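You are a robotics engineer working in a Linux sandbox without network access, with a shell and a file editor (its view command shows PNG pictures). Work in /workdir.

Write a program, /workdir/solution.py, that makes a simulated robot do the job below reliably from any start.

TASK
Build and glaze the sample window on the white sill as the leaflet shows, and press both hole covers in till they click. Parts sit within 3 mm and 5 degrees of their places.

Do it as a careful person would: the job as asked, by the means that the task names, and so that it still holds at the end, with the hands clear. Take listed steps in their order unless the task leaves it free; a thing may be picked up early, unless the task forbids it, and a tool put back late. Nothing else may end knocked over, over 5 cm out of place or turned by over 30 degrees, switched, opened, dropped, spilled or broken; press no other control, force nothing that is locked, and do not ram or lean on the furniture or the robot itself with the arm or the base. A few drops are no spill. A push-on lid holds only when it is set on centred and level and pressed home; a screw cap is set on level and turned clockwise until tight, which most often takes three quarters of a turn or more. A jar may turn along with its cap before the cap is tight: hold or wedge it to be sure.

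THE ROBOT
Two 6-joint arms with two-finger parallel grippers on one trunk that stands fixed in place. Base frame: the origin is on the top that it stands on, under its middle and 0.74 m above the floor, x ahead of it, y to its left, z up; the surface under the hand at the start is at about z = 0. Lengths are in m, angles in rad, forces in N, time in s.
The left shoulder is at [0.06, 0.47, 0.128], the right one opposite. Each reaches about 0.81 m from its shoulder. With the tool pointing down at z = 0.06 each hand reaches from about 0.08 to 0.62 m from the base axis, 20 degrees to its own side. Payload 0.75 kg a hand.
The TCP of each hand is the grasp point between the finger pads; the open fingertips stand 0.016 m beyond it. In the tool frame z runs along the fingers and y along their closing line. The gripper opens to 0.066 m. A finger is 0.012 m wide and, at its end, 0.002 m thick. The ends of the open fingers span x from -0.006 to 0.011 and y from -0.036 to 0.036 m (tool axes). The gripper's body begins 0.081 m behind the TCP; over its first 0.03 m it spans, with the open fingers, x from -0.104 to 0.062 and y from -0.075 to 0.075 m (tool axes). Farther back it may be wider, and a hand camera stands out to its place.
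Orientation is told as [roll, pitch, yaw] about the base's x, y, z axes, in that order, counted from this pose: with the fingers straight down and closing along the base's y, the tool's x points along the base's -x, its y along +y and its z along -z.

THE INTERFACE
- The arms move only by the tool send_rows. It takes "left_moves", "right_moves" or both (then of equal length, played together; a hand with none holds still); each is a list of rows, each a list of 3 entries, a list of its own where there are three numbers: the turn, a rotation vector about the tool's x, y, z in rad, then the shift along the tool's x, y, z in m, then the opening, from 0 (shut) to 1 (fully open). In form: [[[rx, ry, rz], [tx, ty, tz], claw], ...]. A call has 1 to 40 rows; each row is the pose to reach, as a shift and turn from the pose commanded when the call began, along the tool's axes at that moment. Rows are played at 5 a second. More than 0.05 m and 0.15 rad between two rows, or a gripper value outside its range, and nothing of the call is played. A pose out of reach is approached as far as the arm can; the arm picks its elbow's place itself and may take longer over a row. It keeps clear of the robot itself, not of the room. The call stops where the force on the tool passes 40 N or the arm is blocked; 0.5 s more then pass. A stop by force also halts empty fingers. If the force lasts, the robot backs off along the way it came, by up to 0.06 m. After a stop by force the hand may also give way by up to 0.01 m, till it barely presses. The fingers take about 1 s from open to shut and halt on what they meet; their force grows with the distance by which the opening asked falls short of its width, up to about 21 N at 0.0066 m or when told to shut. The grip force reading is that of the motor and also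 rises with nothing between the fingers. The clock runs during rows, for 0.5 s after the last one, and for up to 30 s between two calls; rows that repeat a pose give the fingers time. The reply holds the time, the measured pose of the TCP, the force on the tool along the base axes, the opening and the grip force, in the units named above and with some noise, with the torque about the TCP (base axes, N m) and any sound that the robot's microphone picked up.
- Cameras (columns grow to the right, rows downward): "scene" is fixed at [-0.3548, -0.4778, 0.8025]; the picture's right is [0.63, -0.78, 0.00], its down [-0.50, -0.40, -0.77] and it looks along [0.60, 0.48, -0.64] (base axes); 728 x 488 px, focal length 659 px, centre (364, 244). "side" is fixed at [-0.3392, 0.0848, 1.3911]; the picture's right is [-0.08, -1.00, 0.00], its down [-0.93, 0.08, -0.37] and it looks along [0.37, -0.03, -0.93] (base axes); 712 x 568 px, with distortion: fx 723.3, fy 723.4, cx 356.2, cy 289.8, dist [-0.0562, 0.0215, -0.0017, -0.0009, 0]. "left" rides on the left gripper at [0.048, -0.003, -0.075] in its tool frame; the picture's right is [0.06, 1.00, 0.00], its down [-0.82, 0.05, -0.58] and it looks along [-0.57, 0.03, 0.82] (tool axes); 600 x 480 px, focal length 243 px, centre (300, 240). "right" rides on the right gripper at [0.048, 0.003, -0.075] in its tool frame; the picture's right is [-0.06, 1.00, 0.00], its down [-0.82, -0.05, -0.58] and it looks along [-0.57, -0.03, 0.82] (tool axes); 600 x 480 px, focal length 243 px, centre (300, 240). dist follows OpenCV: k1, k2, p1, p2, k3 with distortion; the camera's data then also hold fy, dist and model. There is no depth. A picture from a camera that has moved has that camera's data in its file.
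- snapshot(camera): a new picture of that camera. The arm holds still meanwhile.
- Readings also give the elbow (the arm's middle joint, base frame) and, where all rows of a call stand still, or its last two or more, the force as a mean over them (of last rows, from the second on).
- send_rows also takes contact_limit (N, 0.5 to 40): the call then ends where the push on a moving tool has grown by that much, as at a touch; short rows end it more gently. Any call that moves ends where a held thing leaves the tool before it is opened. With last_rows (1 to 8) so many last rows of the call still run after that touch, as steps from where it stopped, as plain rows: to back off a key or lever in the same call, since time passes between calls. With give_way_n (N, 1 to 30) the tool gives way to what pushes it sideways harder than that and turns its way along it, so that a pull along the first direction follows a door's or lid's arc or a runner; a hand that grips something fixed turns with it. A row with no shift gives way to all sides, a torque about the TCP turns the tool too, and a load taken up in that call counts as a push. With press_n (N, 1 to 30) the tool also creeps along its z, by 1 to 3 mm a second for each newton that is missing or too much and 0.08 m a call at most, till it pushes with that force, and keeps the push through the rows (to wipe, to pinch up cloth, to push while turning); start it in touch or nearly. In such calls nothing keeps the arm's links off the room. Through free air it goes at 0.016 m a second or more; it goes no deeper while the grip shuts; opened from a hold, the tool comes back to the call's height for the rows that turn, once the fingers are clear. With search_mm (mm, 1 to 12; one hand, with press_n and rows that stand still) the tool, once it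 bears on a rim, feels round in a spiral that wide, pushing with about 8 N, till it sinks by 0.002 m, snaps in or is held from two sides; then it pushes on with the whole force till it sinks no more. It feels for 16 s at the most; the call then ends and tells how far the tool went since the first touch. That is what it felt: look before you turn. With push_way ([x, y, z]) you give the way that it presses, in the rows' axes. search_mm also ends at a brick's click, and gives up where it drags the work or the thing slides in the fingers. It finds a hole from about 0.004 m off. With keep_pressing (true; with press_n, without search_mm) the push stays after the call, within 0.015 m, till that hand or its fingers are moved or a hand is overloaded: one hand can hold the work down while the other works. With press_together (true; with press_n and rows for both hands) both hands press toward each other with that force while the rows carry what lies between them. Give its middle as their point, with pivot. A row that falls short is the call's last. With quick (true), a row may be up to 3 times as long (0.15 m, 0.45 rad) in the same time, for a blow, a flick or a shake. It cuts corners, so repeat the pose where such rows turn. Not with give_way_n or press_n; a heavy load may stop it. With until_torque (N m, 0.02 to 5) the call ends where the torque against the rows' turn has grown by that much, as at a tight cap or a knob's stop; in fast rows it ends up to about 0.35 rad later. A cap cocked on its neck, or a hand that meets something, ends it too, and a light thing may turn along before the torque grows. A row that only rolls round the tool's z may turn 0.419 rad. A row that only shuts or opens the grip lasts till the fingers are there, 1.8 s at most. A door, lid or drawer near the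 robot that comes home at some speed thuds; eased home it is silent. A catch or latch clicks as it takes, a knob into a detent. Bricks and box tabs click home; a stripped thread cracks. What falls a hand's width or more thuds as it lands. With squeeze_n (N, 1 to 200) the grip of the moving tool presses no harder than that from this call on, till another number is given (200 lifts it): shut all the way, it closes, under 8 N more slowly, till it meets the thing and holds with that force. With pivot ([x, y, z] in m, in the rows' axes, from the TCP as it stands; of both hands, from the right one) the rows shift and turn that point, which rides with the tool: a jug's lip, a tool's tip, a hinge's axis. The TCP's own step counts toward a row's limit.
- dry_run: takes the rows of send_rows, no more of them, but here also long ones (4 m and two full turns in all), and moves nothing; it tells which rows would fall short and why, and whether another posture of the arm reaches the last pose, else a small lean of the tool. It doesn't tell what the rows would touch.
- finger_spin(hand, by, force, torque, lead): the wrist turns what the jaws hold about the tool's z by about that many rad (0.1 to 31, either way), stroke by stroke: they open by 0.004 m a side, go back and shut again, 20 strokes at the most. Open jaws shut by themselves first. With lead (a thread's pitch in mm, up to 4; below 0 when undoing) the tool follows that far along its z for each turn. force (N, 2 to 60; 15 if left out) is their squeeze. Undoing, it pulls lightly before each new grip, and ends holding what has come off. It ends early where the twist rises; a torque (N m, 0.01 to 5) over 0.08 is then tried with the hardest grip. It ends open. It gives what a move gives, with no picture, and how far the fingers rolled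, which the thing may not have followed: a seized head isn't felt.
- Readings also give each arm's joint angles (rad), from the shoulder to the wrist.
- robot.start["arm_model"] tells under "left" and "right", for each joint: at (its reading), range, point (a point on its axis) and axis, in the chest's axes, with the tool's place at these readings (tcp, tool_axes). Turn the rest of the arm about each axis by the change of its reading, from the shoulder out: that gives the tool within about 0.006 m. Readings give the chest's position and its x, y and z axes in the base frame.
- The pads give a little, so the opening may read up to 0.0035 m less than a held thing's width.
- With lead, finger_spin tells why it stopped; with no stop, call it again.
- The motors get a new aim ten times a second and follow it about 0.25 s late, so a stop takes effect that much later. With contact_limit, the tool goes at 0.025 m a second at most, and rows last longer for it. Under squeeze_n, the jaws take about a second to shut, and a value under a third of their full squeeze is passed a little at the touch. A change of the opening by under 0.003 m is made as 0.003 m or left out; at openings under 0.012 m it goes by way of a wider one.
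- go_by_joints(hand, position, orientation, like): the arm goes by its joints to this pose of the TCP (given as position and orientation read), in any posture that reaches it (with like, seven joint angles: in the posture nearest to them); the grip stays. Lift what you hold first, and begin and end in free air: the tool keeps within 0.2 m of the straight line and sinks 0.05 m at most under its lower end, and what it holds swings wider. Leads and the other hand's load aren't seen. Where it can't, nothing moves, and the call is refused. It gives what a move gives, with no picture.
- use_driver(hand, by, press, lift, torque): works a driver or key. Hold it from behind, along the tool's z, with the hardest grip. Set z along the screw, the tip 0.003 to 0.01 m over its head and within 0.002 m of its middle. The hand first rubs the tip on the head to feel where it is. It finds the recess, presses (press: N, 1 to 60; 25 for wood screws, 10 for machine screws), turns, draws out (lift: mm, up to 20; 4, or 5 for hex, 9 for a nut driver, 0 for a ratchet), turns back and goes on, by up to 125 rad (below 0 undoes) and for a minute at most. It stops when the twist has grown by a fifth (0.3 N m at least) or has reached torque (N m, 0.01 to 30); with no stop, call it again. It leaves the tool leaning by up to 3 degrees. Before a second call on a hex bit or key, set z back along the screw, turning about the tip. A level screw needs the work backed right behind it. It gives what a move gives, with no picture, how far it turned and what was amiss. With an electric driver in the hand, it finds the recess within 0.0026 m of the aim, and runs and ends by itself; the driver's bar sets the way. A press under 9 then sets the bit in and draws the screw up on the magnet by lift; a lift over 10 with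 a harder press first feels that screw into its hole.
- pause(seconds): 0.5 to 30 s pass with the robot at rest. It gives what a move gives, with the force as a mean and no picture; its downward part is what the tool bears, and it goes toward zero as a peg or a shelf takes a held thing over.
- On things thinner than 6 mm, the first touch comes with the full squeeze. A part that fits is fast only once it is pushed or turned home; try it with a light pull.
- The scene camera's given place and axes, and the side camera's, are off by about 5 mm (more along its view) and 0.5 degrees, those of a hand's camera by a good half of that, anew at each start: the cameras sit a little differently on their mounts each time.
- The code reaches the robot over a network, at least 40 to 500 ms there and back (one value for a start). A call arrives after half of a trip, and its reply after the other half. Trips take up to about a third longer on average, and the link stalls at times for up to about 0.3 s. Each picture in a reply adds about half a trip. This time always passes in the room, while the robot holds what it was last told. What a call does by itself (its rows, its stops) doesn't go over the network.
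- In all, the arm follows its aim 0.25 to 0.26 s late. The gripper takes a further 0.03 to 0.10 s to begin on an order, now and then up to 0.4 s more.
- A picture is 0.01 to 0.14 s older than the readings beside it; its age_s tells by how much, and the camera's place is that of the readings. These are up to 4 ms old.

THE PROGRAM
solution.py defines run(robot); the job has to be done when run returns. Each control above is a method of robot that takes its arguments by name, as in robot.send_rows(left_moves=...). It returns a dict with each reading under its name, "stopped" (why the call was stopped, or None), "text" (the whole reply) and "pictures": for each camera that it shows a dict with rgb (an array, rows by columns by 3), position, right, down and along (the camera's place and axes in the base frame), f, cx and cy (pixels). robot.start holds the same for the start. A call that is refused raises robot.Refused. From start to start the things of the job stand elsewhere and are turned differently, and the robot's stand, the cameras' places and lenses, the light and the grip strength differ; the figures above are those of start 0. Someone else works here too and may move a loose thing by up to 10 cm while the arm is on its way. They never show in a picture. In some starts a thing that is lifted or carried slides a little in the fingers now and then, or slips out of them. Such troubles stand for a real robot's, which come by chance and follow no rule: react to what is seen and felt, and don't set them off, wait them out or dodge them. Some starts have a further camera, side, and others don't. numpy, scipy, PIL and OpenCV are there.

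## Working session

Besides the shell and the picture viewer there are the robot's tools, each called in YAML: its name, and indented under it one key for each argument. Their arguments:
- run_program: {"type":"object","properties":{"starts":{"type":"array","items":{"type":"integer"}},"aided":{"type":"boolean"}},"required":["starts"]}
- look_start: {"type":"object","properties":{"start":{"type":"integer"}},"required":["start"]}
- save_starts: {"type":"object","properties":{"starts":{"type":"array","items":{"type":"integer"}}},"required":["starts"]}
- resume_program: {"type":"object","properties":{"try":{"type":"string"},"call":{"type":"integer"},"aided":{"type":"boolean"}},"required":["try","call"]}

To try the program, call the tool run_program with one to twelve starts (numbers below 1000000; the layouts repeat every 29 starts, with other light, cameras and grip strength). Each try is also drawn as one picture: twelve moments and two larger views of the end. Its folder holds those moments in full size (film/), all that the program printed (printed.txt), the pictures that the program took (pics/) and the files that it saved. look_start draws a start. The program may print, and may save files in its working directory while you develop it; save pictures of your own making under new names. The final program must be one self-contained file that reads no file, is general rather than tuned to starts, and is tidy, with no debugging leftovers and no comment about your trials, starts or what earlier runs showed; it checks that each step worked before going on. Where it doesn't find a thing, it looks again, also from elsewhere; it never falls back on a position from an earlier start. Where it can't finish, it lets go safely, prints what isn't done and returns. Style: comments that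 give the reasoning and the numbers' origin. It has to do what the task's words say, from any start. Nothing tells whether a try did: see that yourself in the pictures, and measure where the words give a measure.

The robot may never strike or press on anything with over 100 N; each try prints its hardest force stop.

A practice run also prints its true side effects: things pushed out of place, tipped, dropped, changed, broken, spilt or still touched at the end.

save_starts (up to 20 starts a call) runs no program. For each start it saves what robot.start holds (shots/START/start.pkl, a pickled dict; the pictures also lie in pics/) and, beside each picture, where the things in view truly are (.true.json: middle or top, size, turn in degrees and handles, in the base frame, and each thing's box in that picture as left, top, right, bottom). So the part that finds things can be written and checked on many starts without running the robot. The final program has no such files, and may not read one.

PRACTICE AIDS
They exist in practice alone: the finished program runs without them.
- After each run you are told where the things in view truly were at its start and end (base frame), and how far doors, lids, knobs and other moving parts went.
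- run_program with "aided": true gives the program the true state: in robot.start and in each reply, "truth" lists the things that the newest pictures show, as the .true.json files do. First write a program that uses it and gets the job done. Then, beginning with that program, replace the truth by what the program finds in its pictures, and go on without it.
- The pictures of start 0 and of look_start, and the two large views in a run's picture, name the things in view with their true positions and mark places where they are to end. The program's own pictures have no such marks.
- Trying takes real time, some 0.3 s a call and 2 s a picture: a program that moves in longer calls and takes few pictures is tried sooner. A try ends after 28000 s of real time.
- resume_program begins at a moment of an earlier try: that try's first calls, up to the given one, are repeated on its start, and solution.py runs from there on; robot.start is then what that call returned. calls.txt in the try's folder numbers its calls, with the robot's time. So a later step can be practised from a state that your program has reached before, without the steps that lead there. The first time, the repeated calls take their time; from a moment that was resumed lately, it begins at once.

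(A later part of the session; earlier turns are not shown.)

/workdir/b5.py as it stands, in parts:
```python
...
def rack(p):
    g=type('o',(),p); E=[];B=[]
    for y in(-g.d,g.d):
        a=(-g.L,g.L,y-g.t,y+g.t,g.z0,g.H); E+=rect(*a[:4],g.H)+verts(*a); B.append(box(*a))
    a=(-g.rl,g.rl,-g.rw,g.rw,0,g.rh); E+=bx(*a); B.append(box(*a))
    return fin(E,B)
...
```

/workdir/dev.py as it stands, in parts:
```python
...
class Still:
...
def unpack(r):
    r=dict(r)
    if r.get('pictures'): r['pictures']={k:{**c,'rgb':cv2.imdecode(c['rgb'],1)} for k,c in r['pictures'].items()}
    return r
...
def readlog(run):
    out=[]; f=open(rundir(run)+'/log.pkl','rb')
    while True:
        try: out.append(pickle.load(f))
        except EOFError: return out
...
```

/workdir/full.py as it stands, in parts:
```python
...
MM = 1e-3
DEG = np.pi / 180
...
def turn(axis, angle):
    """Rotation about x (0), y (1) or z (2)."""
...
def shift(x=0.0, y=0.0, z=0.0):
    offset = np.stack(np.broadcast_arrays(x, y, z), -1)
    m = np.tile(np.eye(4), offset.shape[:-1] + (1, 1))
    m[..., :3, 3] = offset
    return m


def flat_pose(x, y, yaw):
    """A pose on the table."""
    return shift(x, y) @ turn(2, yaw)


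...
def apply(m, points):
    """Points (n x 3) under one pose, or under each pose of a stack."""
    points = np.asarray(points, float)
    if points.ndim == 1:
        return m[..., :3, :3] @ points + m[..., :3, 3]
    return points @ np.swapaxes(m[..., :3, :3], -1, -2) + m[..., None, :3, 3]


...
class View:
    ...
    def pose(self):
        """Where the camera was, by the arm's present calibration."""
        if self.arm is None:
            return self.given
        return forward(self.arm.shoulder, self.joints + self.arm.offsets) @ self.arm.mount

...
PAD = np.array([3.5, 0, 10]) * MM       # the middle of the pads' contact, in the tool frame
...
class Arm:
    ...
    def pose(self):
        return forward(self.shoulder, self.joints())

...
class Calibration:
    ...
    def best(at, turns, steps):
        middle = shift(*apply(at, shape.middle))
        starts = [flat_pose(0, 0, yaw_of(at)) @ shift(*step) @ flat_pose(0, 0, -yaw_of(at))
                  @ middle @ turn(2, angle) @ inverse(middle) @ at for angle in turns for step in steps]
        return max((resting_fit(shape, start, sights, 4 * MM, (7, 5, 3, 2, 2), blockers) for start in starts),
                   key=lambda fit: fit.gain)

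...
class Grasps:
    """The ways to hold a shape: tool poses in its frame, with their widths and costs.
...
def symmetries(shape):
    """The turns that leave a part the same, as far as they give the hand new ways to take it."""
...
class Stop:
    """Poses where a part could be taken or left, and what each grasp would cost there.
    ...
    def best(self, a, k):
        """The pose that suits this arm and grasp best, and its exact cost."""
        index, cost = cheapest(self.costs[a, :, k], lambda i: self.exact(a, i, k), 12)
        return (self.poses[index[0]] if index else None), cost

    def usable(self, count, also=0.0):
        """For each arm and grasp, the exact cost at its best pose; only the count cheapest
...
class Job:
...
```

```bash
cd /workdir; sed -n 1426,1804p solution.py
```

```text
class Finder:
    """Colours tell where a part may be; its edges then tell whether it is, and how it is turned."""

    def __init__(self, room, views):
        self.room, self.views = room, views
        self.backs = [inverse(view.pose) for view in views]
        self.unexplained = [view.free.astype(np.uint8) for view in views]
        for shape, pose in room.blockers():
            self.explain(shape, pose)
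        # Whatever rests on the table hides it, 8 mm up, from every side.
        xs, ys = np.arange(-0.12, 0.72, 0.005), np.arange(-0.72, 0.72, 0.005)
        cells = np.stack(grid(xs, ys, [0.008]), 1)
        table = self.score(cells[:, None], TABLE).reshape(len(xs), len(ys))
        # The outermost lines of cells that show mostly something else lie beyond the table's edges.
        lines = [table.sum(axis) >= 0 for axis in (1, 0)]
        lines = [line & (np.abs(table).sum(axis) > 3) for line, axis in zip(lines, (1, 0))]
        inside = np.outer(*[(np.cumsum(line) > 1) & (np.cumsum(line[::-1])[::-1] > 1) for line in lines])
        self.cells = cells[(inside & (table < -0.15)).ravel(), :2]

    def explain(self, shape, pose):
        """Take a known thing's pixels out of the search."""
        for bounds in shape.bulk:
            points = apply(pose, box_skin(bounds, 0.04))
            for view, back, mask in zip(self.views, self.backs, self.unexplained):
                seen = apply(back, points)
                if seen[:, 2].max() > 0.02:
                    outline = cv2.convexHull(view.project(seen[seen[:, 2] > 0.02]).round().astype(np.int32))
                    cv2.fillConvexPoly(mask, outline, 0)
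                    cv2.polylines(mask, [outline], True, 0, 3)

    def score(self, marks, colours):
        """For sets of marks (sets x marks x 3): from 1 if many pictures show them in their colours,
        over 0 if none shows them, to -1. Beyond 0.6 m a part is too few pixels to tell."""
        votes, voters = 0.0, 0.7
        for view, back, mask in zip(self.views, self.backs, self.unexplained):
            points = apply(back, marks.reshape(-1, 3)).reshape(marks.shape)
            rows, columns, seen = view.pixels(points)
            seen = seen * mask[rows, columns] * (points[..., 2] < 0.6)
            votes = votes + (seen * (view.classes[colours, rows, columns] / 127.5 - 1)).mean(-1)
            voters = voters + seen.mean(-1)
        return votes / voters

    def candidates(self, shape, rest, count):
        """Up to count (x, y, yaw) whose colours fit, the best first and apart from one another."""
        marks = apply(rest, shape.marks)
        radius = norm(marks[:, :2]).max()
        taken = self.room.obstacles()
        cells = self.cells[cKDTree(taken[taken[:, 2] < 0.03, :2]).query(self.cells)[0] > 0.009]
        for arm in self.room.arms:
            cells = cells[norm(cells - arm.shoulder[:2]) > FOOT_RADIUS]
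        if radius > 0.04:
            cells = cells[(np.round(cells / 0.005) % 2 == 0).all(1)]

        def score(tries):
            return self.score(apply(flat_pose(*tries.T), marks), shape.colours)

        yaws = np.linspace(0, np.pi, int(np.clip(radius / 0.005, 2, 30)), endpoint=False)
        tries = np.c_[np.repeat(cells, len(yaws), 0), np.tile(yaws, len(cells))]
        scores = np.concatenate([score(part) for part in np.array_split(tries, len(tries) // 1000 + 1)])
        for _ in range(4 * count):
            if count == 0 or not (scores > -0.1).any():
                return
            best = tries[scores.argmax()]
            scores[norm(tries[:, :2] - best[:2]) < np.clip(radius, 0.018, 0.04)] = -1
            # Parts found since the first scoring may have explained this candidate away.
            best, merit = climb(score, best, [0.003, 0.003, yaws[1] / 2], rounds=4, count=60)
            if merit > 0.1:
                count -= 1
                yield best

    def sights(self, point):
        """The nearest few pictures that show point clear of known things."""
        sights = []
        for view, back, mask in zip(self.views, self.backs, self.unexplained):
            seen = apply(back, point + 0.008 * np.vstack([np.eye(3), -np.eye(3)]))
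            rows, columns, shown = view.pixels(seen)
            share = (shown * (1 + mask[rows, columns])).mean() / 2
            if share > 0.45:
                sights.append((norm(seen[0]) / share, view))
        return [(view, view.pose) for _, view in sorted(sights, key=lambda sight: sight[0])[:4]]

    def find(self, things, upright=True):
        """Give these things, which look alike, their poses as far as the pictures show them.
        A clear fit of an upright part is taken at once; others only if no better one turns up."""
        shapes = list(dict.fromkeys(thing.shape for thing in things))
        kinds = [(shapes, 0)] + [([s], rest) for s in shapes for rest in range(1, len(RESTS[s])) if not upright]
        taken, faint = [], []

        def gain(thing, fits):
            return fits[thing.shape].gain if thing.shape in fits else -1e3

        def accept(fits):
            shape = max(fits, key=lambda s: fits[s].gain)
            if len(taken) == len(things) or fits[shape].merit < FAINT_FIT:
                return
            if self.room.is_free(shape, fits[shape].pose):
                taken.append(fits)
                self.explain(shape, fits[shape].pose)
                # From one side the mullion looks like a stile, so the best share-out decides.
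                order = max(itertools.permutations(things), key=lambda order: sum(map(gain, order, taken)))
                for thing, own in itertools.zip_longest(order, taken):
                    thing.pose = own[thing.shape].pose if own and thing.shape in own else None

        for alike, rest in kinds:
            for place in self.candidates(alike[0], RESTS[alike[0]][rest], 2 * len(things) + 4 * upright):
                sights = self.sights(apply(flat_pose(*place) @ RESTS[alike[0]][rest], alike[0].middle))
                fits = alike_fits(alike, flat_pose(*place), rest, sights, self.room.blockers())
                if upright and max(fit.merit for fit in fits.values()) > CLEAR_FIT:
                    accept(fits)
                else:
                    faint.append(fits)
                if len(taken) == len(things):
                    return
        for fits in sorted(faint, key=lambda some: -max(fit.worth for fit in some.values())):
            accept(fits)

    def tumbled_fits(self, shape, near, colour):
        """Fits of a part that lies on or against something known, at any height and any way round."""
        marks, blockers = shape.marks[shape.colours != TABLE] - shape.middle, self.room.blockers()
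        radius, thickness = norm(shape.high - shape.middle), (shape.high - shape.low).min()
        step, star = thickness / 3, np.vstack([np.eye(3), -np.eye(3)])
        around = np.arange(-0.21, 0.21, step)
        cells = np.stack(grid(around + near[0], around + near[1], np.arange(0.008, 0.2, step)), 1)
        cells = cells[cKDTree(self.room.obstacles()).query(cells, distance_upper_bound=radius + step)[0] < 1]
        for other, pose in blockers:
            cells = cells[box_distance(apply(inverse(pose), cells)[:, None], other.bulk) > -2 * MM]
        # The part's colour within its thickness, but not beyond its length as a shadow would have it.
        blobs = (self.score(cells[:, None] + 0.3 * thickness * star, colour)
                 - 0.5 * self.score(cells[:, None] + 1.3 * radius * star, colour))
        cells, turns = cells[np.argsort(-blobs)[:120]], Rotation.random(300, random_state=0).as_rotvec()
        tries = np.c_[np.repeat(cells, len(turns), 0), np.tile(turns, (len(cells), 1))]

        def score(some):
            return self.score(apply(from_twist(some), marks), colour)

        scores = np.concatenate([score(some) for some in np.array_split(tries, 36)])
        for _ in range(200 if len(tries) else 0):
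            first = tries[scores.argmax()]
            scores[(norm(tries[:, :3] - first[:3]) < thickness) & (tries[:, 3] == first[3])] = -1
            best, merit = climb(score, first, [step / 2] * 3 + [0.1] * 3, rounds=3, count=60)
            if merit > 0.1:
                yield fit_edges(shape, from_twist(best) @ shift(*-shape.middle), self.sights(best[:3]),
                                shift(*best[:3]), [4 * MM] * 3 + [0.2] * 3, (9, 7, 5, 3, 2, 2), blockers)

    def find_fallen(self, thing):
        """Give a lost part its pose, if it fits clearly better off the table's level than it did on it."""
        shape, flat, least = thing.shape, thing.pose, 0
        if flat is not None:
            fit = resting_fit(shape, flat, self.sights(thing.middle()), MM, (3, 2), self.room.blockers(thing))
            if fit.merit > 0.7:
                return
            least = 1.2 * fit.worth
        # A dark or blue part shows against the white and the wooden things, so their pixels count again.
        thing.pose, self.unexplained = None, [view.free.astype(np.uint8) for view in self.views]
        for other, pose in self.room.blockers():
            if shape in (STILE, MULLION, RAIL) or other in (STAND, SPIGOT, BLOCK, COVER, BLUE_PANE):
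                self.explain(other, pose)
        fits = self.tumbled_fits(shape, thing.last_seen, {SPIGOT: BLACK, RAIL: PLAIN}.get(shape, shape.colours[0]))
        fit, worth = best_of(fits, lambda some: some.worth)
        thing.pose = fit.pose if worth > least and fit.merit > CLEAR_FIT else flat

    def find_panes(self, panes, rack):
        """A pane stands in one of the rack's slots. The green one hardly shows against the table,
        so the colours only tell which slot holds the blue one."""
        slots = rack.pose @ shift(np.array([-1, 1]) * RACK_SLOT_X * MM, 0, RACK_FLOOR * MM) @ turn(2, np.pi / 2)
        blue = self.score(apply(slots, BLUE_PANE.marks), BLUE).argmax()
        for pane in panes:
            slot = slots[blue if pane.shape is BLUE_PANE else 1 - blue]
            sights = self.sights(apply(slot, [0, 0, 0.08]))
            fit = best_fit(fit_edges(pane.shape, slot @ shift(along * MM), sights, slot,
                                     [6 * MM, 2 * MM, MM, 0.02, 0.005, 0.02], (5, 4, 3, 2, 2), [(RACK, rack.pose)])
                           for along in (0, -8, 8, -16, 16))
            if fit.merit > 0.38:
                pane.pose = fit.pose
        for pane in panes:
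            if pane.pose is not None:
                self.explain(pane.shape, pane.pose)


# ---------------------------------------------------------------------------
# Finding the things
# ---------------------------------------------------------------------------

class Survey:
    """Calibrates the arms and finds everything on the table."""

    def __init__(self, room):
        self.room = room
        self.views = []
        self.jig, self.leaflet = Thing(JIG, fixed=True), Thing(LEAFLET, fixed=True)
        self.rack, self.tray = Thing(RACK, fixed=True), Thing(TRAY, fixed=True)
        self.parts = [Thing(place.shape) for place in window()]
        room.things += [self.jig, self.leaflet, self.rack, self.tray] + self.parts
        self.calibration = None

    def first_look(self):
        """The sill and the leaflet, roughly, from where the cameras are at the start."""
        room = self.room
        pictures = room.link.readings['pictures']
        hands = [View(pictures[arm.side], arm) for arm in room.arms]
        views = hands + [View(pictures[name]) for name in ('scene', 'side') if name in pictures]
        self.jig.pose, _ = flat_search(views, JIG, np.arange(0.16, 0.46, 0.008), np.arange(-0.25, 0.25, 0.012),
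                                       np.arange(-3, 4) * 0.1, [0.005, 0.008, 0.05])
        self.calibration = Calibration(room.arms, self.jig)
        for view in hands:
            self.calibration.see_fingers(view)
        self.find_leaflet(views)

    def find_leaflet(self, views):
        self.leaflet.pose, _ = flat_search(views, LEAFLET, np.arange(0.33, 0.65, 0.01), np.arange(-0.3, 0.3, 0.02),
                                           np.arange(-4, 5) * 0.08, [0.008, 0.015, 0.05])

    def refit_leaflet(self):
        """White parts in front of the leaflet make it seem nearer than it is; its outline doesn't."""
        first = self.leaflet.pose
        self.find_leaflet(self.views)
        sights = [(view, view.pose) for view in self.views]
        starts = [self.leaflet.pose, first] + [self.leaflet.pose @ shift(x) for x in np.arange(0.02, 0.11, 0.02)]
        fit = best_fit((fit_edges(LEAFLET, start, sights, start, [0.01, 0.01, MM, 0.003, 0.003, 0.05],
                                  (12, 9, 6, 4, 3, 2)) for start in starts), 0.65)
        if fit.merit > FAINT_FIT:
            self.leaflet.pose = fit.pose

    def calibrate(self, arm):
        """Pictures of the sill; if too few of them show it clearly, more from further off."""
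        side = np.sign(arm.shoulder[1])
        # Along the sill toward the arm, distance, yaw and pitch: the joints' offsets can only
        # be told apart from postures that differ in all of them.
        postures = ((0.10, 0.25, 0, 0), (0.14, 0.22, -90, 20), (0.02, 0.2, -75, -20),
                    (0.12, 0.2, 20, -25), (0.17, 0.19, 90, 0), (0.08, 0.21, 150, 15))
        for extra in (0, 0.04, 0.08):
            for along, distance, yaw, pitch in postures:
                target = apply(self.jig.pose, [0, side * along, SILL_TOP * MM])
                views = (self.room.look_at(arm, target, distance + extra + further, TRAVEL_FLOOR, but=[self.jig],
                                           yaw=side * yaw * DEG, pitch=pitch * DEG) for further in (0, 0.03, 0.06))
                view = next(filter(None, views), None)
                if view:
                    self.views.append(view)
                    self.calibration.see_fingers(view)
                    self.calibration.see_sill(view)
            if self.calibration.count(arm) >= 4:
                return
        raise Hopeless(f'the {arm.side} hand does not see the sill clearly')

    def sweep(self, arm, turned=0, distance=0.34):
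        """Pictures from high up that cover the arm's half of the table from two directions."""
        side = np.sign(arm.shoulder[1])
        views = [self.room.look_at(arm, [x, side * y, 0], distance, TRAVEL_FLOOR, yaw=side * (yaw + turned) * DEG,
                                   but=self.room.things)
                 for x, y, yaw in ((0.1, 0.1, 120), (0.05, 0.28, 0), (0.22, 0.27, 0), (0.42, 0.15, -20),
                                   (0.52, 0.38, 0), (0.32, 0.46, -30), (0.38, 0.36, -90))]
        return list(filter(None, views))

    def look_round(self, arm, point, turned):
        """Pictures from three sides of what lies under point, and of the table there."""
        below = self.room.obstacles()
        top = below[(norm(below[:, :2] - point[:2]) < 0.03) & (below[:, 2] < point[2] + 0.01), 2].max(initial=0)
        views = [self.room.look_at(arm, [*point[:2], z], 0.27 - z / 2, TRAVEL_FLOOR, yaw=(yaw + turned) * DEG,
                                   but=self.room.things)
                 for z in ([top, 0] if top > 0.08 else [0]) for yaw in (-120, 0, 120)]
        return list(filter(None, views))

    def missing(self, *shapes):
        return [part for part in self.parts if part.pose is None and (not shapes or part.shape in shapes)]

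    def search(self, views, upright=True):
        """Look for the missing parts in these pictures, the large ones first: a small part's
        colours also fit inside a large one."""
        finder = Finder(self.room, views)
        if self.rack.pose is None:
            finder.find([self.rack])
        if self.missing(*PANES) and self.rack.pose is not None:
            finder.find_panes(self.missing(*PANES), self.rack)
        if self.tray.pose is None:
            finder.find([self.tray])
        for shapes in ([BLUE_PANE], [RAIL], [STILE, MULLION], [BLOCK], [SPIGOT], [COVER]):
            if self.missing(*shapes):
                finder.find(self.missing(*shapes), upright)

    def run(self):
        self.first_look()
        for arm in self.room.arms:
            self.room.park(self.room.other(arm))
            self.calibrate(arm)
            self.views += self.sweep(arm)
        self.refit_leaflet()
        self.search(self.views)
        self.views = []

    def find_missing(self):
        """Look again for what was not found, was moved or has fallen: round where it was last
        seen, then there with the other hand, then over the whole table from new directions."""
        room, views = self.room, []
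        for effort in range(4):
            if not self.missing():
                return
            lost = [part for part in self.missing() if part.last_seen is not None]
            if effort < 2 and lost:
                arm = sorted(room.arms, key=lambda a: norm((a.shoulder - lost[0].last_seen)[:2]))[effort]
                room.park(room.other(arm))
                views += self.look_round(arm, lost[0].last_seen, 60 * effort)
            elif effort >= 2:
                for arm in room.arms:
                    room.park(room.other(arm))
                    views += self.sweep(arm, turned=(90, -60)[effort - 2], distance=0.3)
            if views:
                self.search(views, upright=not lost)
                for part in lost:
                    if part.shape not in PANES:
                        Finder(room, views).find_fallen(part)
        if self.missing():
            raise Hopeless(f'the {self.missing()[0].shape.name} is nowhere to be seen')


# ---------------------------------------------------------------------------
# Choosing how to carry a part
# ---------------------------------------------------------------------------

BACK_OFF = 0.045        # a grasp is begun and ended this far back along the fingers
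SPARE = 0.014           # how much wider than a part the fingers open
X, Y, Z = np.eye(3)
SLIDE = np.stack(grid((-33, 28), (-78, -39, 0, 39, 78), (-108, -73)), 1) * MM


class Grasps:
    """The ways to hold a shape: tool poses in its frame, with their widths and costs.

    A family is a closing line, the width along it, and places (mm) for the pads with a cost
    each. The hand may come from any side round the closing line, either way round."""

    def __init__(self, shape, *families):
        rows = []
        for line, width, places in families:
            first = np.cross(line, Z) if abs(line[2]) < 0.5 else X
            for angle, sign, (*place, cost) in itertools.product(np.arange(0, 360, 7.5) * DEG, (-1, 1), places):
                ahead = np.cos(angle) * first + np.sin(angle) * np.cross(line, first)
                tool = np.eye(4)
                tool[:3, :3] = np.stack([np.cross(sign * line, ahead), sign * line, ahead], 1)
                tool[:3, 3] = np.array(place) * MM - tool[:3, :3] @ PAD
                rows.append((tool, width * MM, cost))
        tools, widths, costs = map(np.array, zip(*rows))
        local = apply(inverse(tools), shape.skin)
        local[..., 1] = np.abs(local[..., 1])
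        keep = box_distance(local, BODY_BOXES) > 0.003
        self.tools, self.widths, self.costs = tools[keep], widths[keep], costs[keep]


def post_grasps(shape):
    """Across the flat sides; over the grooves' lips only if the post lies on a flat side."""
    middle, width = shape.middle[0] / MM, (shape.high[0] - shape.low[0]) / MM
    return Grasps(shape, (Y, 36, [(0, 0, 66, 0), (0, 0, 86, 1), (0, 0, 52, 1)]),
                  (X, width, [(middle, y, z, 2) for y in (-9, 9) for z in (52, 84)]))


GRASPS = {
    SPIGOT: Grasps(SPIGOT, (X, 16, [(0, y, z, 0.1 * abs(y)) for y in (-6, 0, 6) for z in (16, 30)]),
                   (Y, 28, [(x, 0, z, 0.25 * abs(x)) for x in (-4, 0, 4) for z in (16, 30)])),
    BLOCK: Grasps(BLOCK, (X, 26, [(0, y, z, cost) for y in (-5.5, 5.5) for z, cost in ((13, 0), (6, 1))]),
                  (Y, 22, [(0, 0, 5, 2), (-7, 0, 10, 2), (7, 0, 10, 2), (0, 0, 12, 2)])),
    STILE: post_grasps(STILE), MULLION: post_grasps(MULLION),
    RAIL: Grasps(RAIL, (Y, 36, [(0, 0, 23.5, 0)]), (Z, 37, [(0, 0, 18.5, 3)])),
    COVER: Grasps(COVER, (X, 21, [(0, 0, 14, 0), (0, 0, 12, 0.5), (0, 0, 5, 3)])),
}
for pane in PANES:
    GRASPS[pane] = Grasps(pane, (Y, 5.5, [(x, 0, z, 0.02 * abs(x) + cost) for x in (-14, 0, 14)
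                                          for z, cost in ((62, 0), (84, 1))]))


def symmetries(shape):
    """The turns that leave a part the same, as far as they give the hand new ways to take it."""
    angles = {STILE: [0], COVER: range(0, 180, 15)}.get(shape, [0, 180])
    turns = turn(2, np.array(angles) * DEG)
    if shape is SPIGOT:
        turns = np.vstack([turns, shift(z=shape.high[2]) @ turn(0, np.pi) @ turns])
    return turns
```

```bash
cd /workdir/runs/046_start2080/pics && python -c "
import cv2,numpy as np,glob
fs=sorted(glob.glob('*_left.png'));print(fs[-22:])
n=['476','480','487','489','491','494']
ims=[cv2.imread(k+'_left.png') for k in n]
for im,k in zip(ims,n): cv2.putText(im,k,(5,20),0,0.7,(0,255,255),2)
cv2.imwrite('/workdir/v/p2080.png',np.vstack([np.hstack(ims[:3]),np.hstack(ims[3:])]))
"
```

```text
['415_left.png', '417_left.png', '421_left.png', '476_left.png', '480_left.png', '487_left.png', '489_left.png', '491_left.png', '494_left.png', '496_left.png', '500_left.png', '502_left.png', '504_left.png', '506_left.png', '508_left.png', '528_left.png', '530_left.png', '532_left.png', '534_left.png', '536_left.png', '539_left.png', '541_left.png']
```

View /workdir/v/p2080.png

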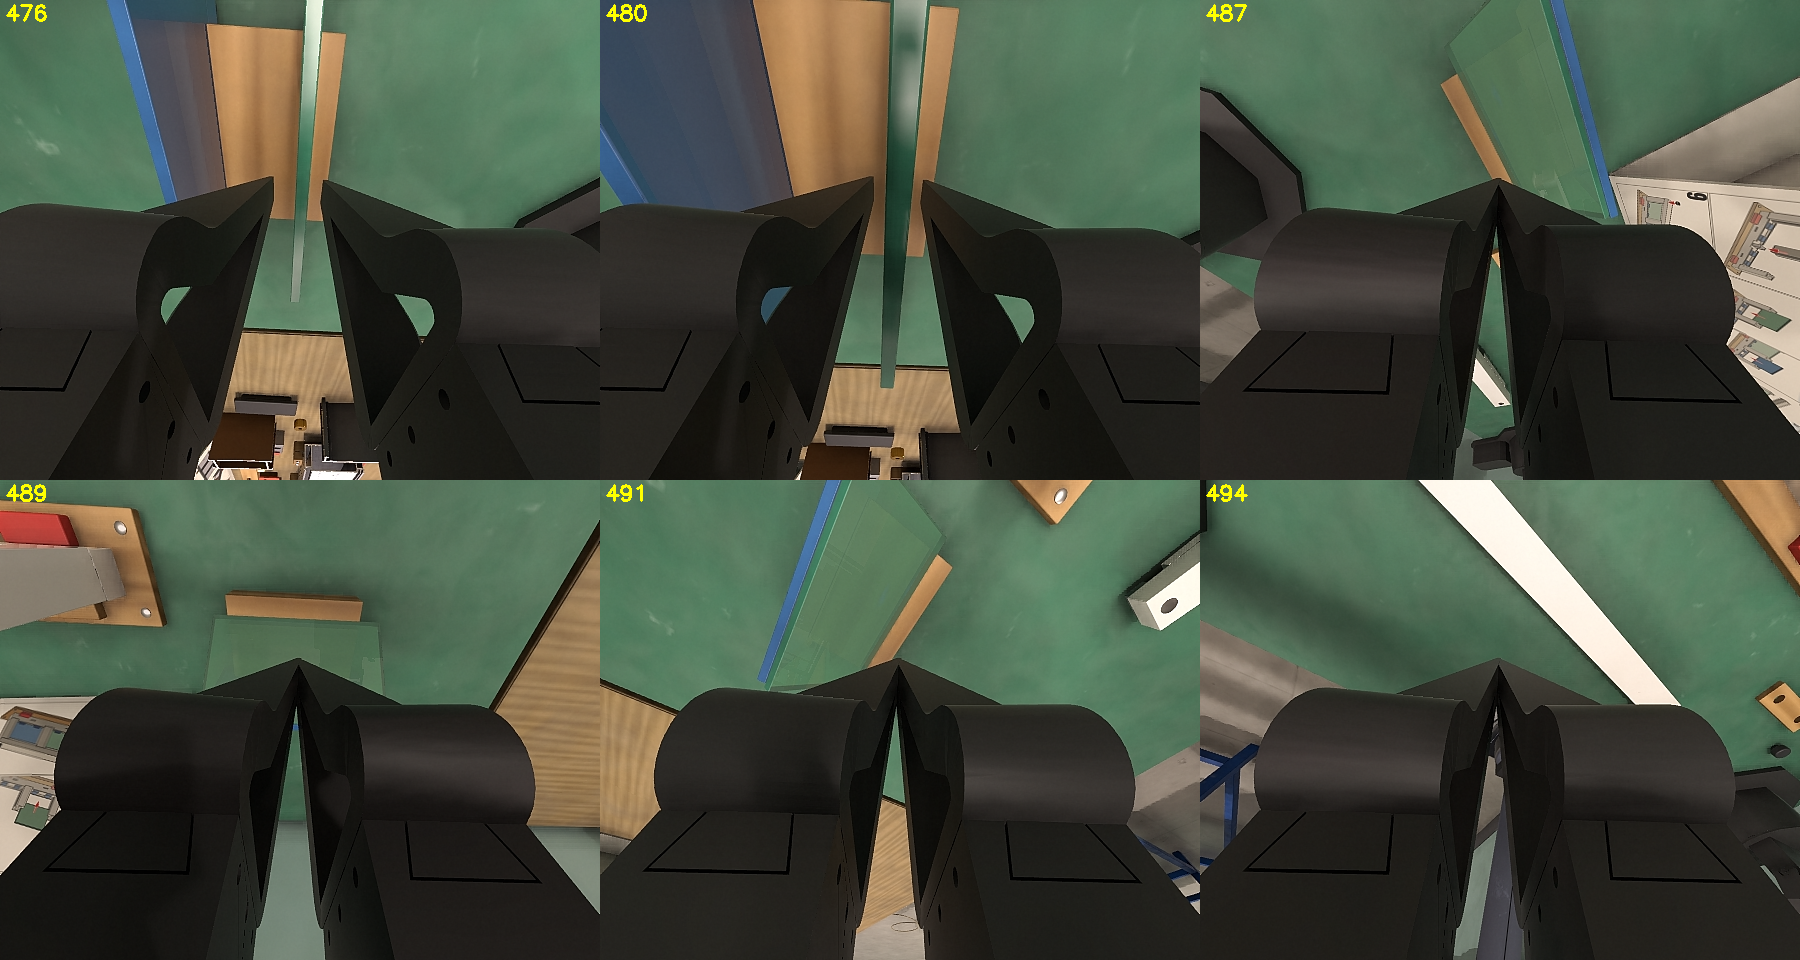

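```bash
cd /workdir; sed -n 1805,1989p solution.py; sed -n 1000,1045p solution.py; cat drops.json | head -c 600; sed -n 60,100p dev.py
```

```text
class Stop:
    """Poses where a part could be taken or left, and what each grasp would cost there.

    rise is how far it has to go straight up to be free. costs[arm, pose, grasp] holds what
    reach and tilt tell at once; exact() adds the costly check against the things around."""

    def __init__(self, room, thing, grasps, poses, rise, spare=SPARE, wanted=None, failed=()):
        self.room, self.grasps, self.poses, self.rise, self.spare = room, grasps, np.array(poses), rise, spare
        self.points = room.obstacles(thing)
        self.known = {}
        self.costs = np.full((2, len(self.poses), len(self.grasps.tools)), np.inf, np.float32)
        upright = self.poses[:, 2, :3] @ -self.grasps.tools[:, :3, 2].T
        for a, arm in enumerate(room.arms):
            i, k = np.nonzero((upright > np.cos(70 * DEG)) & (True if wanted is None else wanted[a]))
            tools = self.poses[i] @ self.grasps.tools[k]
            joints = arm.solve(self.way(tools))
            ok = in_range(joints).all(0)
            ok[ok] = hand_height(tools[ok], 0.03) > 1.5 * MM
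            # The robot keeps the fingers' slide about 0.1 m off the arm's own upright axis.
            from_foot = norm(apply(tools, SLIDE)[..., :2] - arm.shoulder[:2]).min(-1)
            ok &= from_foot > 0.085
            # A nearly straight elbow and a joint near its stop both follow small steps poorly.
            tilt = np.arccos(np.minimum(upright[i, k], 1))
            cost = (tilt ** 2 + 3 * tilt ** 4 + 2 * np.maximum(0.85 - joints[..., 2].min(0), 0)
                    + 2 * np.maximum(0.25 - np.minimum(joints - JOINT_LOW, JOINT_HIGH - joints).min((0, 2)), 0)
                    + ramp(from_foot, 0.115, 0.085))
            for tool in [tool for by, tool in failed if by is arm]:
                cost += 2 * ramp((tools[:, :3, :3] * tool[:3, :3]).sum((1, 2)), 2.7, 3)      # within 30 degrees
            self.costs[a, i[ok], k[ok]] = cost[ok]
        self.rough = self.costs.min(1)

    def way(self, tools):
        return np.array([tools, tools @ shift(z=-BACK_OFF), shift(z=self.rise) @ tools])

    def exact(self, a, i, k):
        if (a, i, k) not in self.known:
            arm, ends = self.room.arms[a], self.way(self.poses[i] @ self.grasps.tools[k])
            tools = np.vstack([ends, (ends[0] + ends[1:]) / 2])
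            room = self.room.clearance(arm, arm.solve(tools), self.points, self.grasps.widths[k] + self.spare)
            crowding = ramp(room, 0.02, 0).sum() * 0.3
            # A fingertip's corner fits between the points that stand for the window, so that is checked apart.
            free = (room.min() > -0.5 * MM and self.room.intrusion(ends[0], self.grasps.widths[k]) < MM
                    and arm.allowed(ends[0]))
            self.known[a, i, k] = self.costs[a, i, k] + crowding if free else np.inf
        return self.known[a, i, k]

    def best(self, a, k):
        """The pose that suits this arm and grasp best, and its exact cost."""
        index, cost = cheapest(self.costs[a, :, k], lambda i: self.exact(a, i, k), 12)
        return (self.poses[index[0]] if index else None), cost

    def usable(self, count, also=0.0):
        """For each arm and grasp, the exact cost at its best pose; only the count cheapest
        of each arm are worked out, and the others read infinite."""
        out = np.full(self.rough.shape, np.inf)
        for a, rough in enumerate(self.rough + self.grasps.costs + also):
            for k in np.argsort(rough)[:min(np.isfinite(rough).sum(), 12 * count)]:
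                out[a, k] = self.best(a, k)[1] + self.grasps.costs[k]
                if np.isfinite(out[a]).sum() >= count:
                    break
        return out


def cheapest(rough, exact, patience):
    """The index with the least exact cost, trying them by their rough cost, which is never more."""
    best, least = None, np.inf
    for flat in np.argsort(rough, axis=None)[:patience]:
        index = np.unravel_index(flat, rough.shape)
        if rough[index] >= least:
            break
        cost = exact(*index)
        if cost < least:
            best, least = index, cost
    return best, least


def free_poses(room, thing, rest):
    """Poses on the table with room all round, where both arms can get, and what their crowding costs."""
    spots = grid(np.arange(0.09, 0.5, 0.03), np.arange(-0.36, 0.361, 0.03), np.arange(0, 360, 30) * DEG)
    poses = flat_pose(*spots) @ rest
    outline = apply(poses, box_skin(np.stack([thing.shape.low, thing.shape.high], 1), 0.05))
    points = room.obstacles(thing)
    gaps = cKDTree(points[points[:, 2] < 0.2, :2]).query(outline[..., :2])[0].min(1)
    return poses[gaps > 0.02], 1.5 * ramp(gaps[gaps > 0.02], 0.07, 0.02)


def resting_place(room, arm):
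    """Where the hand can set down what it holds, the way it holds it now; None if nowhere.
    Fingers that reach below the part have to let it go a little above the table."""
    thing, a = arm.holding, room.arms.index(arm)
    grasp = types.SimpleNamespace(tools=inverse(thing.in_hand)[None], widths=[arm.gap])
    for rest, lift in itertools.product(RESTS[thing.shape], (0, 0.004, 0.009)):
        poses, crowded = free_poses(room, thing, shift(z=lift) @ rest)
        table = Stop(room, thing, grasp, poses, 0.015)
        extra = crowded + 3 * norm(poses[:, :2, 3] - arm.pose()[:2, 3])
        best, _ = cheapest(table.costs[a, :, 0] + extra, lambda i: table.exact(a, i, 0) + extra[i], 80)
        if best:
            return poses[best[0]]
    return None


def plan_shove(room, thing):
    """An arm, and the tool poses by which its shut fingertips push a part 7 cm clear of what
    it lies against; None if there is no such way."""
    points, outline = room.obstacles(thing), apply(thing.pose, thing.shape.corners) - thing.middle()
    sides, fores, rolls = grid([-0.4, 0, 0.4], [-0.4, 0, 0.4], np.arange(4) * np.pi / 2)
    options = []
    for heading in turn(2, np.arange(0, 360, 15) * DEG):
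        way = heading[:3, 0]
        gaps = part_clearance(thing.shape, shift(*np.outer(way, np.arange(8) * 0.01)) @ thing.pose, points)
        if gaps.min() < min(gaps[0], 0) - 2 * MM or gaps[-1] < gaps[0] + 0.005:
            continue
        tips = thing.middle() + way * ((outline @ way).min() - 0.014) + Z * (outline[:, 2].min() + 0.008)
        starts = shift(*tips) @ heading @ turn(0, sides) @ turn(1, fores) @ turn(2, rolls) @ TOOL_DOWN @ shift(*-TIPS)
        steps = shift(*(np.outer(way, [0, 0, 0.04, 0.08, 0.07]) + np.outer(Z, [0.05, 0, 0, 0, 0.05])))
        costs = sides ** 2 + fores ** 2 + 2 * ramp(gaps[-1], 0.03, 0)
        options += [(cost, arm, steps @ start) for cost, start in zip(costs, starts) for arm in room.arms]
    fresh = ((arm, tools) for _, arm, tools in sorted(options, key=lambda option: option[0])
             if not any(by is arm and np.allclose(tool, tools[0], atol=0.2) for by, tool in thing.failed))
    clear = ((arm, tools) for arm, tools in fresh if in_range(arm.solve(tools)).all()
             and room.clearance(arm, arm.solve(tools), points, 0.0).min() > 0)
    return next(((arm, tools) for arm, tools in itertools.islice(clear, 60)
                 if arm.allowed(tools[1]) and arm.allowed(tools[3])), None)


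class Carry:
    """One arm takes the part, seen as standing at start, with grasp and leaves it at pose.
    place is set if that is its seat."""

    def __init__(self, planner, a, k, pose, cost, place=None):
        self.thing, self.arm = planner.thing, planner.room.arms[a]
        self.grasp, self.width = planner.grasps.tools[k], planner.grasps.widths[k]
        self.start, self.rise = planner.start.best(a, k)[0], planner.start.rise
        self.pose, self.cost, self.place = pose, cost, place


class Planner:
    """The next carry that brings a part nearer to its place."""

    def __init__(self, room, thing, place, seat):
        self.room, self.thing, self.place = room, thing, place
        self.grasps = GRASPS[thing.shape]
        rise = 0.035 if thing.shape in PANES else 0.015
        if norm(thing.middle() - apply(seat, thing.shape.middle)) < 0.03:
            rise = place.entry + 0.01       # it already sits in its place, but badly
        self.start = Stop(room, thing, self.grasps, thing.pose @ symmetries(thing.shape), rise, failed=thing.failed)
        seats = seat @ symmetries(COVER) if thing.shape is COVER else [seat]
        self.goal = Stop(room, thing, self.grasps, seats, place.entry + 0.01, place.spare)

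    def direct(self):
        start, goal, own = self.start, self.goal, self.grasps.costs
        best, cost = cheapest(start.rough + goal.rough + own,
                              lambda a, k: start.best(a, k)[1] + goal.best(a, k)[1] + own[k], 250)
        return best and Carry(self, *best, goal.best(*best)[0], cost, self.place)

    def by_the_table(self, rest, onward=True):
        """Set the part down on that rest; if onward, where the same or the other hand can then
        take it as its place needs."""
        poses, crowded = free_poses(self.room, self.thing, rest)
        tilts = np.arccos(np.clip(rest[2, :3] @ -self.grasps.tools[:, :3, 2].T, -1, 1))
        legs = [stop.usable(count, 3 * tilts ** 4) for stop, count in ((self.start, 14), (self.goal, 8))[:1 + onward]]
        table = Stop(self.room, self.thing, self.grasps, poses, 0.015, wanted=np.isfinite(legs).any(0))
        rough = [table.costs + leg[:, None] for leg in legs]

        def leg(n, i):
            return cheapest(rough[n][:, i], lambda a, k: table.exact(a, i, k) + legs[n][a, k], 6)

        best, cost = cheapest(sum(costs.min((0, 2), initial=np.inf) for costs in rough) + crowded,
                              lambda i: sum(leg(n, i)[1] for n in range(len(legs))) + crowded[i], 80)
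        # Each further carry takes time and may drop the part.
        return best and Carry(self, *leg(0, best[0])[0], poses[best[0]], cost + (1.5 if onward else 10))

    def choose(self):
        """None if there is no way."""
        shape, carries = self.thing.shape, [self.direct()]
        # A pane stands on the bare table only as long as nothing touches it, so that is a last resort.
        if not carries[0] or (carries[0].cost > 2.2 and shape not in PANES):
            carries.append(self.by_the_table(RESTS[shape][0]))
        # Else bring a fallen part nearer to upright, or at least to where there is room to do so.
        upright = self.start.poses[:, 2, 2].max()
        for rest in sorted(RESTS[shape], key=lambda pose: -pose[2, 2]):
            if not any(carries) and upright < 0.9 and rest[2, 2] > upright - 0.3:
                carries.append(self.by_the_table(rest, onward=False))
        return min(filter(None, carries), key=lambda carry: carry.cost, default=None)



class Thing:
    """A shape at a pose (None while it is not known)."""

    def __init__(self, shape, pose=None, fixed=False):
        self.shape, self.pose, self.fixed = shape, pose, fixed
        self.in_hand = None     # its pose in the tool's frame, while it is held
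        self.grasp = None       # the planned tool pose in its own frame
        self.clearness = 0.0    # the share of its edges that the last close pictures showed
        self.last_seen = None   # where to look for it, once it is lost
        self.failed = []        # the arms and tool poses with which taking it went wrong

    def middle(self):
        return apply(self.pose, self.shape.middle)

    def lose(self):
        if self.pose is not None:
            self.last_seen, self.pose = self.middle(), None


class Room:
    def __init__(self, robot):
        self.link = Link(robot)
        self.arms = [Arm(self.link, 'left'), Arm(self.link, 'right')]
        self.things = [Thing(STAND, np.eye(4), fixed=True)]

    def other(self, arm):
        return self.arms[arm is self.arms[0]]

    def blockers(self, *but):
        return [(t.shape, t.pose) for t in self.things
                if t.pose is not None and t.in_hand is None and t not in but]

    def obstacles(self, *but):
        return np.vstack([apply(pose, shape.skin) for shape, pose in self.blockers(*but)])

    def is_free(self, shape, pose):
        """Whether a part could be there without sticking in something known."""
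        middles = [apply(at, other.middle) for other, at in self.blockers()]
        return part_clearance(shape, pose[None], np.vstack([self.obstacles(), middles]))[0] > -4 * MM

    def built(self):
        """The sill and what is built on it."""
        return [thing for thing in self.things if thing.fixed and thing.shape not in (STAND, LEAFLET, RACK, TRAY)]

{"seed":2,"kinds":["stile","block","cover","mullion","spigot"],"count":3,"gone":[0.04,0.25]}
            if 'refused' in r: raise Refused(r['refused'])
            if name=='snapshot': s.truth=r.get('truth')
            return unpack(r)
        return f
def save(obj,path,mod):
    class P(pickle.Pickler):
        def persistent_id(s,o):
            if isinstance(o,(Logged,Replay,Still)): return 'robot'
            if isinstance(o,mod.Shape): return 'shape:'+o.name
        def reducer_override(s,o):
            if isinstance(o,mod.View): [vars(o).pop(k,0) for k in('classes','tone','_classes')]
            return NotImplemented
    with open(path,'wb') as f: P(f).dump(obj)
def restore(path,robot,mod):
    shapes={v.name:v for v in vars(mod).values() if isinstance(v,mod.Shape)}
    class U(pickle.Unpickler):
        def persistent_load(s,p): return robot if p=='robot' else shapes[p[6:]]
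    return U(open(path,'rb')).load()
def stub(module):
    build(); open('/workdir/solution.py','w').write("import sys\nsys.path.insert(0,'/workdir')\nfrom %s import run\n"%module)
NAMES={'frame spigot':'SPIGOT','white window stile':'STILE','white window mullion':'MULLION','blue setting block':'BLOCK','green tinted pane':'GREEN_PANE','blue tinted pane':'BLUE_PANE','white head rail':'RAIL','black hole cover':'COVER'}
def truth(mod,things):
    out=[]
    for t in things:
        if t['name'] in NAMES:
            sh=getattr(mod,NAMES[t['name']]); out.append((sh,mod.shift(*t['centre'])@mod.turn(2,t['yaw']*mod.DEG)@mod.shift(*-sh.middle)))
    return out
```

```bash
cd /workdir && sed -n 205,238p solution.py; sed -n 112,170p solution.py | grep -E "JOINT_|HAND_LENGTH|PAD|TIPS" ; grep -n -E "^(PAD|TIPS|JOINT_LOW|JOINT_HIGH)" solution.py; sed -n 1046,1127p solution.py; grep -l "left the tool" runs/*/printed.txt runs/*/spy.txt 2>/dev/null | wc -l; grep -h "left the tool" runs/04*/printed.txt runs/03*/printed.txt | cut -d: -f1 | sort | uniq -c
```

```text
class Shape:
    """edges: what the fine fit looks for; solids: boxes that hide edges; marks: coloured
    points for the coarse search; bulk: boxes that the hands keep off; bodies: corner sets of
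    round pieces, whose outline depends on the view."""

    def __init__(self, name, edges, solids, marks, bulk=None, bodies=(), spacing=0.009):
        self.name = name
        self.edges = np.array(edges, float).reshape(-1, 2, 3) * MM
        self.solids = np.array(solids, float).reshape(-1, 3, 2) * MM
        self.marks = np.array([m[:3] for m in marks], float) * MM
        self.colours = np.array([m[3] for m in marks], int)
        self.bodies = [np.array(b, float) * MM for b in bodies]
        if bulk is None:
            self.bulk = np.stack([self.solids[..., 0].min(0), self.solids[..., 1].max(0)], -1)[None]
        else:
            self.bulk = np.array(bulk, float) * MM
        self.low, self.high = self.bulk[..., 0].min(0), self.bulk[..., 1].max(0)
        self.middle = (self.low + self.high) / 2
        self.corners = np.array(list(itertools.product(*zip(self.low, self.high))))
        self.skin = np.vstack([box_skin(b, spacing) for b in self.bulk])


def box_skin(bounds, spacing):
    """Points on the faces of a box, close enough that no finger passes between them."""
    axes = [np.linspace(a, b, int(np.ceil((b - a) / spacing)) + 1) for a, b in bounds]
    points = np.stack(grid(*axes), -1)
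    return points[((points == bounds[:, 0]) | (points == bounds[:, 1])).any(1)]


# The sill's frame: x across it, y along it. Heights count from the table.
BOARD_TOP, SILL_TOP = 12.0, 40.2
SOCKET_Y, RECESS_Y = 178.2, (-126.1, -52.05, 52.05, 126.1)
SOCKET_DEPTH, RECESS_DEPTH = 20.0, 5.0

HAND_LENGTH = 0.1997        # wrist centre to TCP
JOINT_LOW = np.array([-2.9, -0.9, 0.45, -2.0, 0.25, -2.93])
JOINT_HIGH = np.array([2.9, 1.17, 2.85, 2.0, 2.12, 2.93])
    return elbow, wrist, hand @ shift(z=HAND_LENGTH)
    wrist = tool[..., :3, 3] - tool[..., :3, 2] * HAND_LENGTH - shoulder
    return ((q >= JOINT_LOW) & (q <= JOINT_HIGH)).all(-1)
130:JOINT_LOW = np.array([-2.9, -0.9, 0.45, -2.0, 0.25, -2.93])
131:JOINT_HIGH = np.array([2.9, 1.17, 2.85, 2.0, 2.12, 2.93])
734:PAD = np.array([3.5, 0, 10]) * MM       # the middle of the pads' contact, in the tool frame
735:TIPS = np.array([3.5, 0, 16.3]) * MM    # and of the shut fingertips
    def intrusion(self, tool, gap):
        """How deep the hand's corners would stick in the window."""
        corners = hand_corners(tool, gap)
        return -min(box_distance(apply(inverse(thing.pose), corners), thing.shape.bulk) for thing in self.built())

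    def hand(self, arm):
        """A hand as something that blocks the view."""
        half = hand_boxes(arm.gap)
        boxes = np.vstack([half, np.sort(half * np.array([1, -1, 1])[:, None])]) / MM
        return Shape('hand', [], boxes, [], boxes, spacing=1), arm.pose()

    def arm_points(self, arm):
        """Points on an arm's hand, on what it holds and on its forearm."""
        elbow, _, tool = arm_frames(arm.shoulder, arm.joints())
        half = np.vstack([box_skin(b, 0.025) for b in hand_boxes(arm.gap)])
        forearm = box_skin(np.array(box(-40, 40, -40, 40, -40, 300)) * MM, 0.03)
        points = [apply(tool, half), apply(tool, half * [1, -1, 1]),
                  apply(elbow @ turn(1, arm.joints()[2]), forearm)]
        if arm.holding:
            points.append(apply(tool @ arm.holding.in_hand, arm.holding.shape.skin))
        return np.vstack(points)

    def lowest(self, arm, tools):
        """The height of the lowest corner of the hand and of what it holds."""
        height = hand_height(tools, arm.opening)
        if arm.holding:
            held = apply(tools @ arm.holding.in_hand, arm.holding.shape.corners)
            height = np.minimum(height, held[..., 2].min(-1))
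        return height

    def from_walls(self, elbows, tools):
        """Walls stand behind the table and to its right, well beyond the outermost thing on it."""
        places = np.array([pose[:2, 3] for _, pose in self.blockers()])
        back, right = max(0.72, places[:, 0].max() + 0.13), min(-0.61, places[:, 1].min() - 0.13)
        # The upper arm's top swings out backward when the hand is drawn in.
        corners = np.concatenate([hand_corners(tools, FULL_GAP), apply(elbows, [[-0.065, 0, 0]])], -2)
        return np.minimum(back - corners[..., 0].max(-1), corners[..., 1].min(-1) - right)

    def clearance(self, arm, joints, points, gap=None):
        """For a stack of joint angles: the least room round the hand, its load and the forearm.
        With a gap, for the bare hand opened that far, and leaving the table aside."""
        elbows, wrists, tools = arm_frames(arm.shoulder, joints)
        if gap is None:
            room = np.minimum(hand_clearance(tools, max(arm.gap, arm.opening), points), self.lowest(arm, tools))
        else:
            room = hand_clearance(tools, gap, points)
        room = np.minimum(room, self.from_walls(elbows, tools))
        tall = points[points[:, 2] > min(wrists[:, 2, 3].min(), elbows[:, 2, 3].min()) - 0.07][::3]
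        tall = tall[norm(tall[:, :2] - arm.shoulder[:2]) > 0.21]     # not the arm's own foot
        forearm = np.array([box(-35, 35, -35, 35, -300, 0)]) * MM
        room = np.minimum(room, box_distance(apply(inverse(wrists), tall), forearm))
        if arm.holding and gap is None:
            room = np.minimum(room, part_clearance(arm.holding.shape, tools @ arm.holding.in_hand, points))
        return room

    def leeway(self, arm, vias, points):
        """The least room along a way, apart from where it only widens from a tight end."""
        path = densely(vias, 0.04)
        gone = np.r_[0, np.cumsum(np.abs(np.diff(path, axis=0)).max(1))]
        room = self.clearance(arm, path, points)
        widening = np.minimum(room[0] + 0.04 * gone, room[-1] + 0.04 * (gone[-1] - gone)) - 0.004
        return room[room < widening].min(initial=1.0)

    def rise(self, arm, q, floor, slant):
        """Joints that take the hand up, and aside by slant for each metre up, till nothing of it
        is under floor. Where the arm is too short for that, it draws in toward its shoulder."""
        tool, path = forward(arm.shoulder, q), [q]
        climb_by = floor - self.lowest(arm, tool)
        for up in np.linspace(0, climb_by, int(max(climb_by, 0) / 0.025 + 1.9))[1:]:
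            raised = shift(*slant * up, up) @ tool
            wrist = apply(raised, [0, 0, -HAND_LENGTH]) - arm.shoulder
            spare = np.sqrt(max(0.588 ** 2 - wrist[2] ** 2, 0.01)) / norm(wrist[:2])
            q = arm.solve(shift(*(wrist[:2] * min(spare - 1, 0))) @ raised)
            if not np.isnan(q).any():
                path.append(np.clip(q, JOINT_LOW, JOINT_HIGH))
        return path

    def way_up(self, arm, q, floor, points):
        """The steepest way up to floor that is clear."""
        ways = (self.rise(arm, q, floor, slant) for slant in SLANTS)
        return best_of(ways, lambda way: self.leeway(arm, way + way[::-1], points), WIDE_BERTH)[0]

22
      1 blue pane
      1 green pane
      1 head rail
      3 left spigot
      1 left stile
      1 middle spigot
```

```bash
cd /workdir && grep -l "blue pane: .*left the tool" runs/*/printed.txt | while read f; do echo $f; cat $f | cut -c1-160; done
cat > fp1.py <<'E'
import dev,full,pickle,time,numpy as np,sys
from full import *
start=dev.unpack(dev.readlog('/workdir/runs/042_start122')[0][2])
def scene(rx=0.401,ry=0.365,jx=0.341,jy=0.02):
    job=Job(dev.Still(start)); s=job.survey
    for a in job.room.arms: a.allowed=lambda g:True
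    s.jig.pose=flat_pose(jx,jy,0); s.rack.pose=flat_pose(rx,ry,0); s.leaflet.pose=flat_pose(jx+0.16,jy,0)
    for p,t in zip(job.places[:10],s.parts): t.pose=s.jig.pose@p.pose; t.fixed=True; p.thing=t
    s.parts[11].pose=s.rack.pose@shift(0.03,0,0.006)@turn(2,np.pi/2)
    s.parts[12].pose=flat_pose(0.153,0.049,82*DEG)
    return job
def lean(job,x,z,deg,yaw=0,y=0): return job.survey.rack.pose@shift(x*MM,y*MM,z*MM)@turn(2,yaw*DEG)@turn(1,deg*DEG)@turn(2,np.pi/2)
if __name__=='__main__':
  G=Grasps(GREEN_PANE,(Y,5.5,[(x,0,z,0) for x in(-14,0,14) for z in(62,84)]+[(x,0,z,0) for x in(-66,-50,50,66) for z in (30,50,70,86)]))
  print(len(G.tools))
  for rx,ry in((0.401,0.365),(0.351,0.415),(0.401,0.265)):
    for name,a in(('on blue',(-33,30,41)),('on blue 2',(-15,30,28)),('on blue 3',(-50,30,60)),('off side, top out',(-45,30,-110)),('foot on table',(-100,0,60)),('foot on table2',(-70,0,35)),('foot table3',(-125,0,70))):
        job=scene(rx,ry,rx-0.06,ry-0.345); t=job.survey.parts[10]; t.pose=lean(job,*a)
        st=Stop(job.room,t,G,t.pose@symmetries(t.shape),0.035); u=st.usable(400)
        out=[]
        for ai,k in zip(*np.unravel_index(np.argsort(u,axis=None)[:3],u.shape)):
            if np.isfinite(u[ai,k]): T=st.best(ai,k)[0]@G.tools[k]; out.append('%d %s tilt %.0f c %.1f'%(ai,(apply(G.tools[k],PAD)*1e3).round(),np.degrees(np.arccos(-T[2,2])),u[ai,k]))
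        print(rx,ry,name,np.isfinite(u).sum(),out)
E
time python fp1.py
```

```text
runs/028_start0/printed.txt
blue pane: stopped in row 5 (left hand): the held thing left the tool; the commanded pose is now the measured one
The window is built and both covers have clicked.
runs/032_start7/printed.txt
blue pane: out of reach
blue pane: stopped in row 9 (left hand): the held thing left the tool; the commanded pose is now the measured one
Stopped: Hopeless('the blue pane is nowhere to be seen')
Not done: blue pane, head rail, left hole cover, right hole cover
1186
0.401 0.365 on blue 6 ['0 [-66.   0.  30.] tilt 63 c 6.4', '0 [66.  0. 30.] tilt 63 c 6.4', '0 [66.  0. 30.] tilt 68 c 8.3']
0.401 0.365 on blue 2 38 ['0 [-66.   0.  86.] tilt 28 c 1.1', '0 [66.  0. 86.] tilt 28 c 1.1', '0 [66.  0. 86.] tilt 28 c 1.1']
0.401 0.365 on blue 3 0 []
0.401 0.365 off side, top out 0 []
0.401 0.365 foot on table 0 []
0.401 0.365 foot on table2 52 ['0 [66.  0. 30.] tilt 41 c 2.7', '0 [-66.   0.  30.] tilt 41 c 2.7', '0 [-66.   0.  30.] tilt 45 c 2.8']
0.401 0.365 foot table3 0 []
0.351 0.415 on blue 6 ['0 [-66.   0.  30.] tilt 63 c 6.4', '0 [66.  0. 30.] tilt 63 c 6.4', '0 [66.  0. 30.] tilt 68 c 8.3']
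0.351 0.415 on blue 2 38 ['0 [-66.   0.  86.] tilt 28 c 1.0', '0 [66.  0. 86.] tilt 28 c 1.0', '0 [50.  0. 86.] tilt 28 c 1.0']
0.351 0.415 on blue 3 0 []
0.351 0.415 off side, top out 0 []
0.351 0.415 foot on table 0 []
0.351 0.415 foot on table2 52 ['0 [-66.   0.  30.] tilt 41 c 2.7', '0 [66.  0. 30.] tilt 41 c 2.7', '0 [66.  0. 30.] tilt 45 c 2.8']
0.351 0.415 foot table3 0 []
0.401 0.265 on blue 6 ['0 [-66.   0.  30.] tilt 63 c 6.4', '0 [66.  0. 30.] tilt 63 c 6.4', '0 [66.  0. 30.] tilt 68 c 8.3']
0.401 0.265 on blue 2 38 ['0 [50.  0. 86.] tilt 29 c 1.1', '0 [-50.   0.  86.] tilt 29 c 1.1', '0 [50.  0. 86.] tilt 29 c 1.1']
0.401 0.265 on blue 3 0 []
0.401 0.265 off side, top out 0 []
0.401 0.265 foot on table 0 []
0.401 0.265 foot on table2 52 ['0 [-66.   0.  30.] tilt 41 c 2.7', '0 [66.  0. 30.] tilt 41 c 2.7', '0 [-66.   0.  30.] tilt 45 c 2.8']
0.401 0.265 foot table3 0 []
real	0m53.016s
user	0m52.824s
sys	0m0.231s
```

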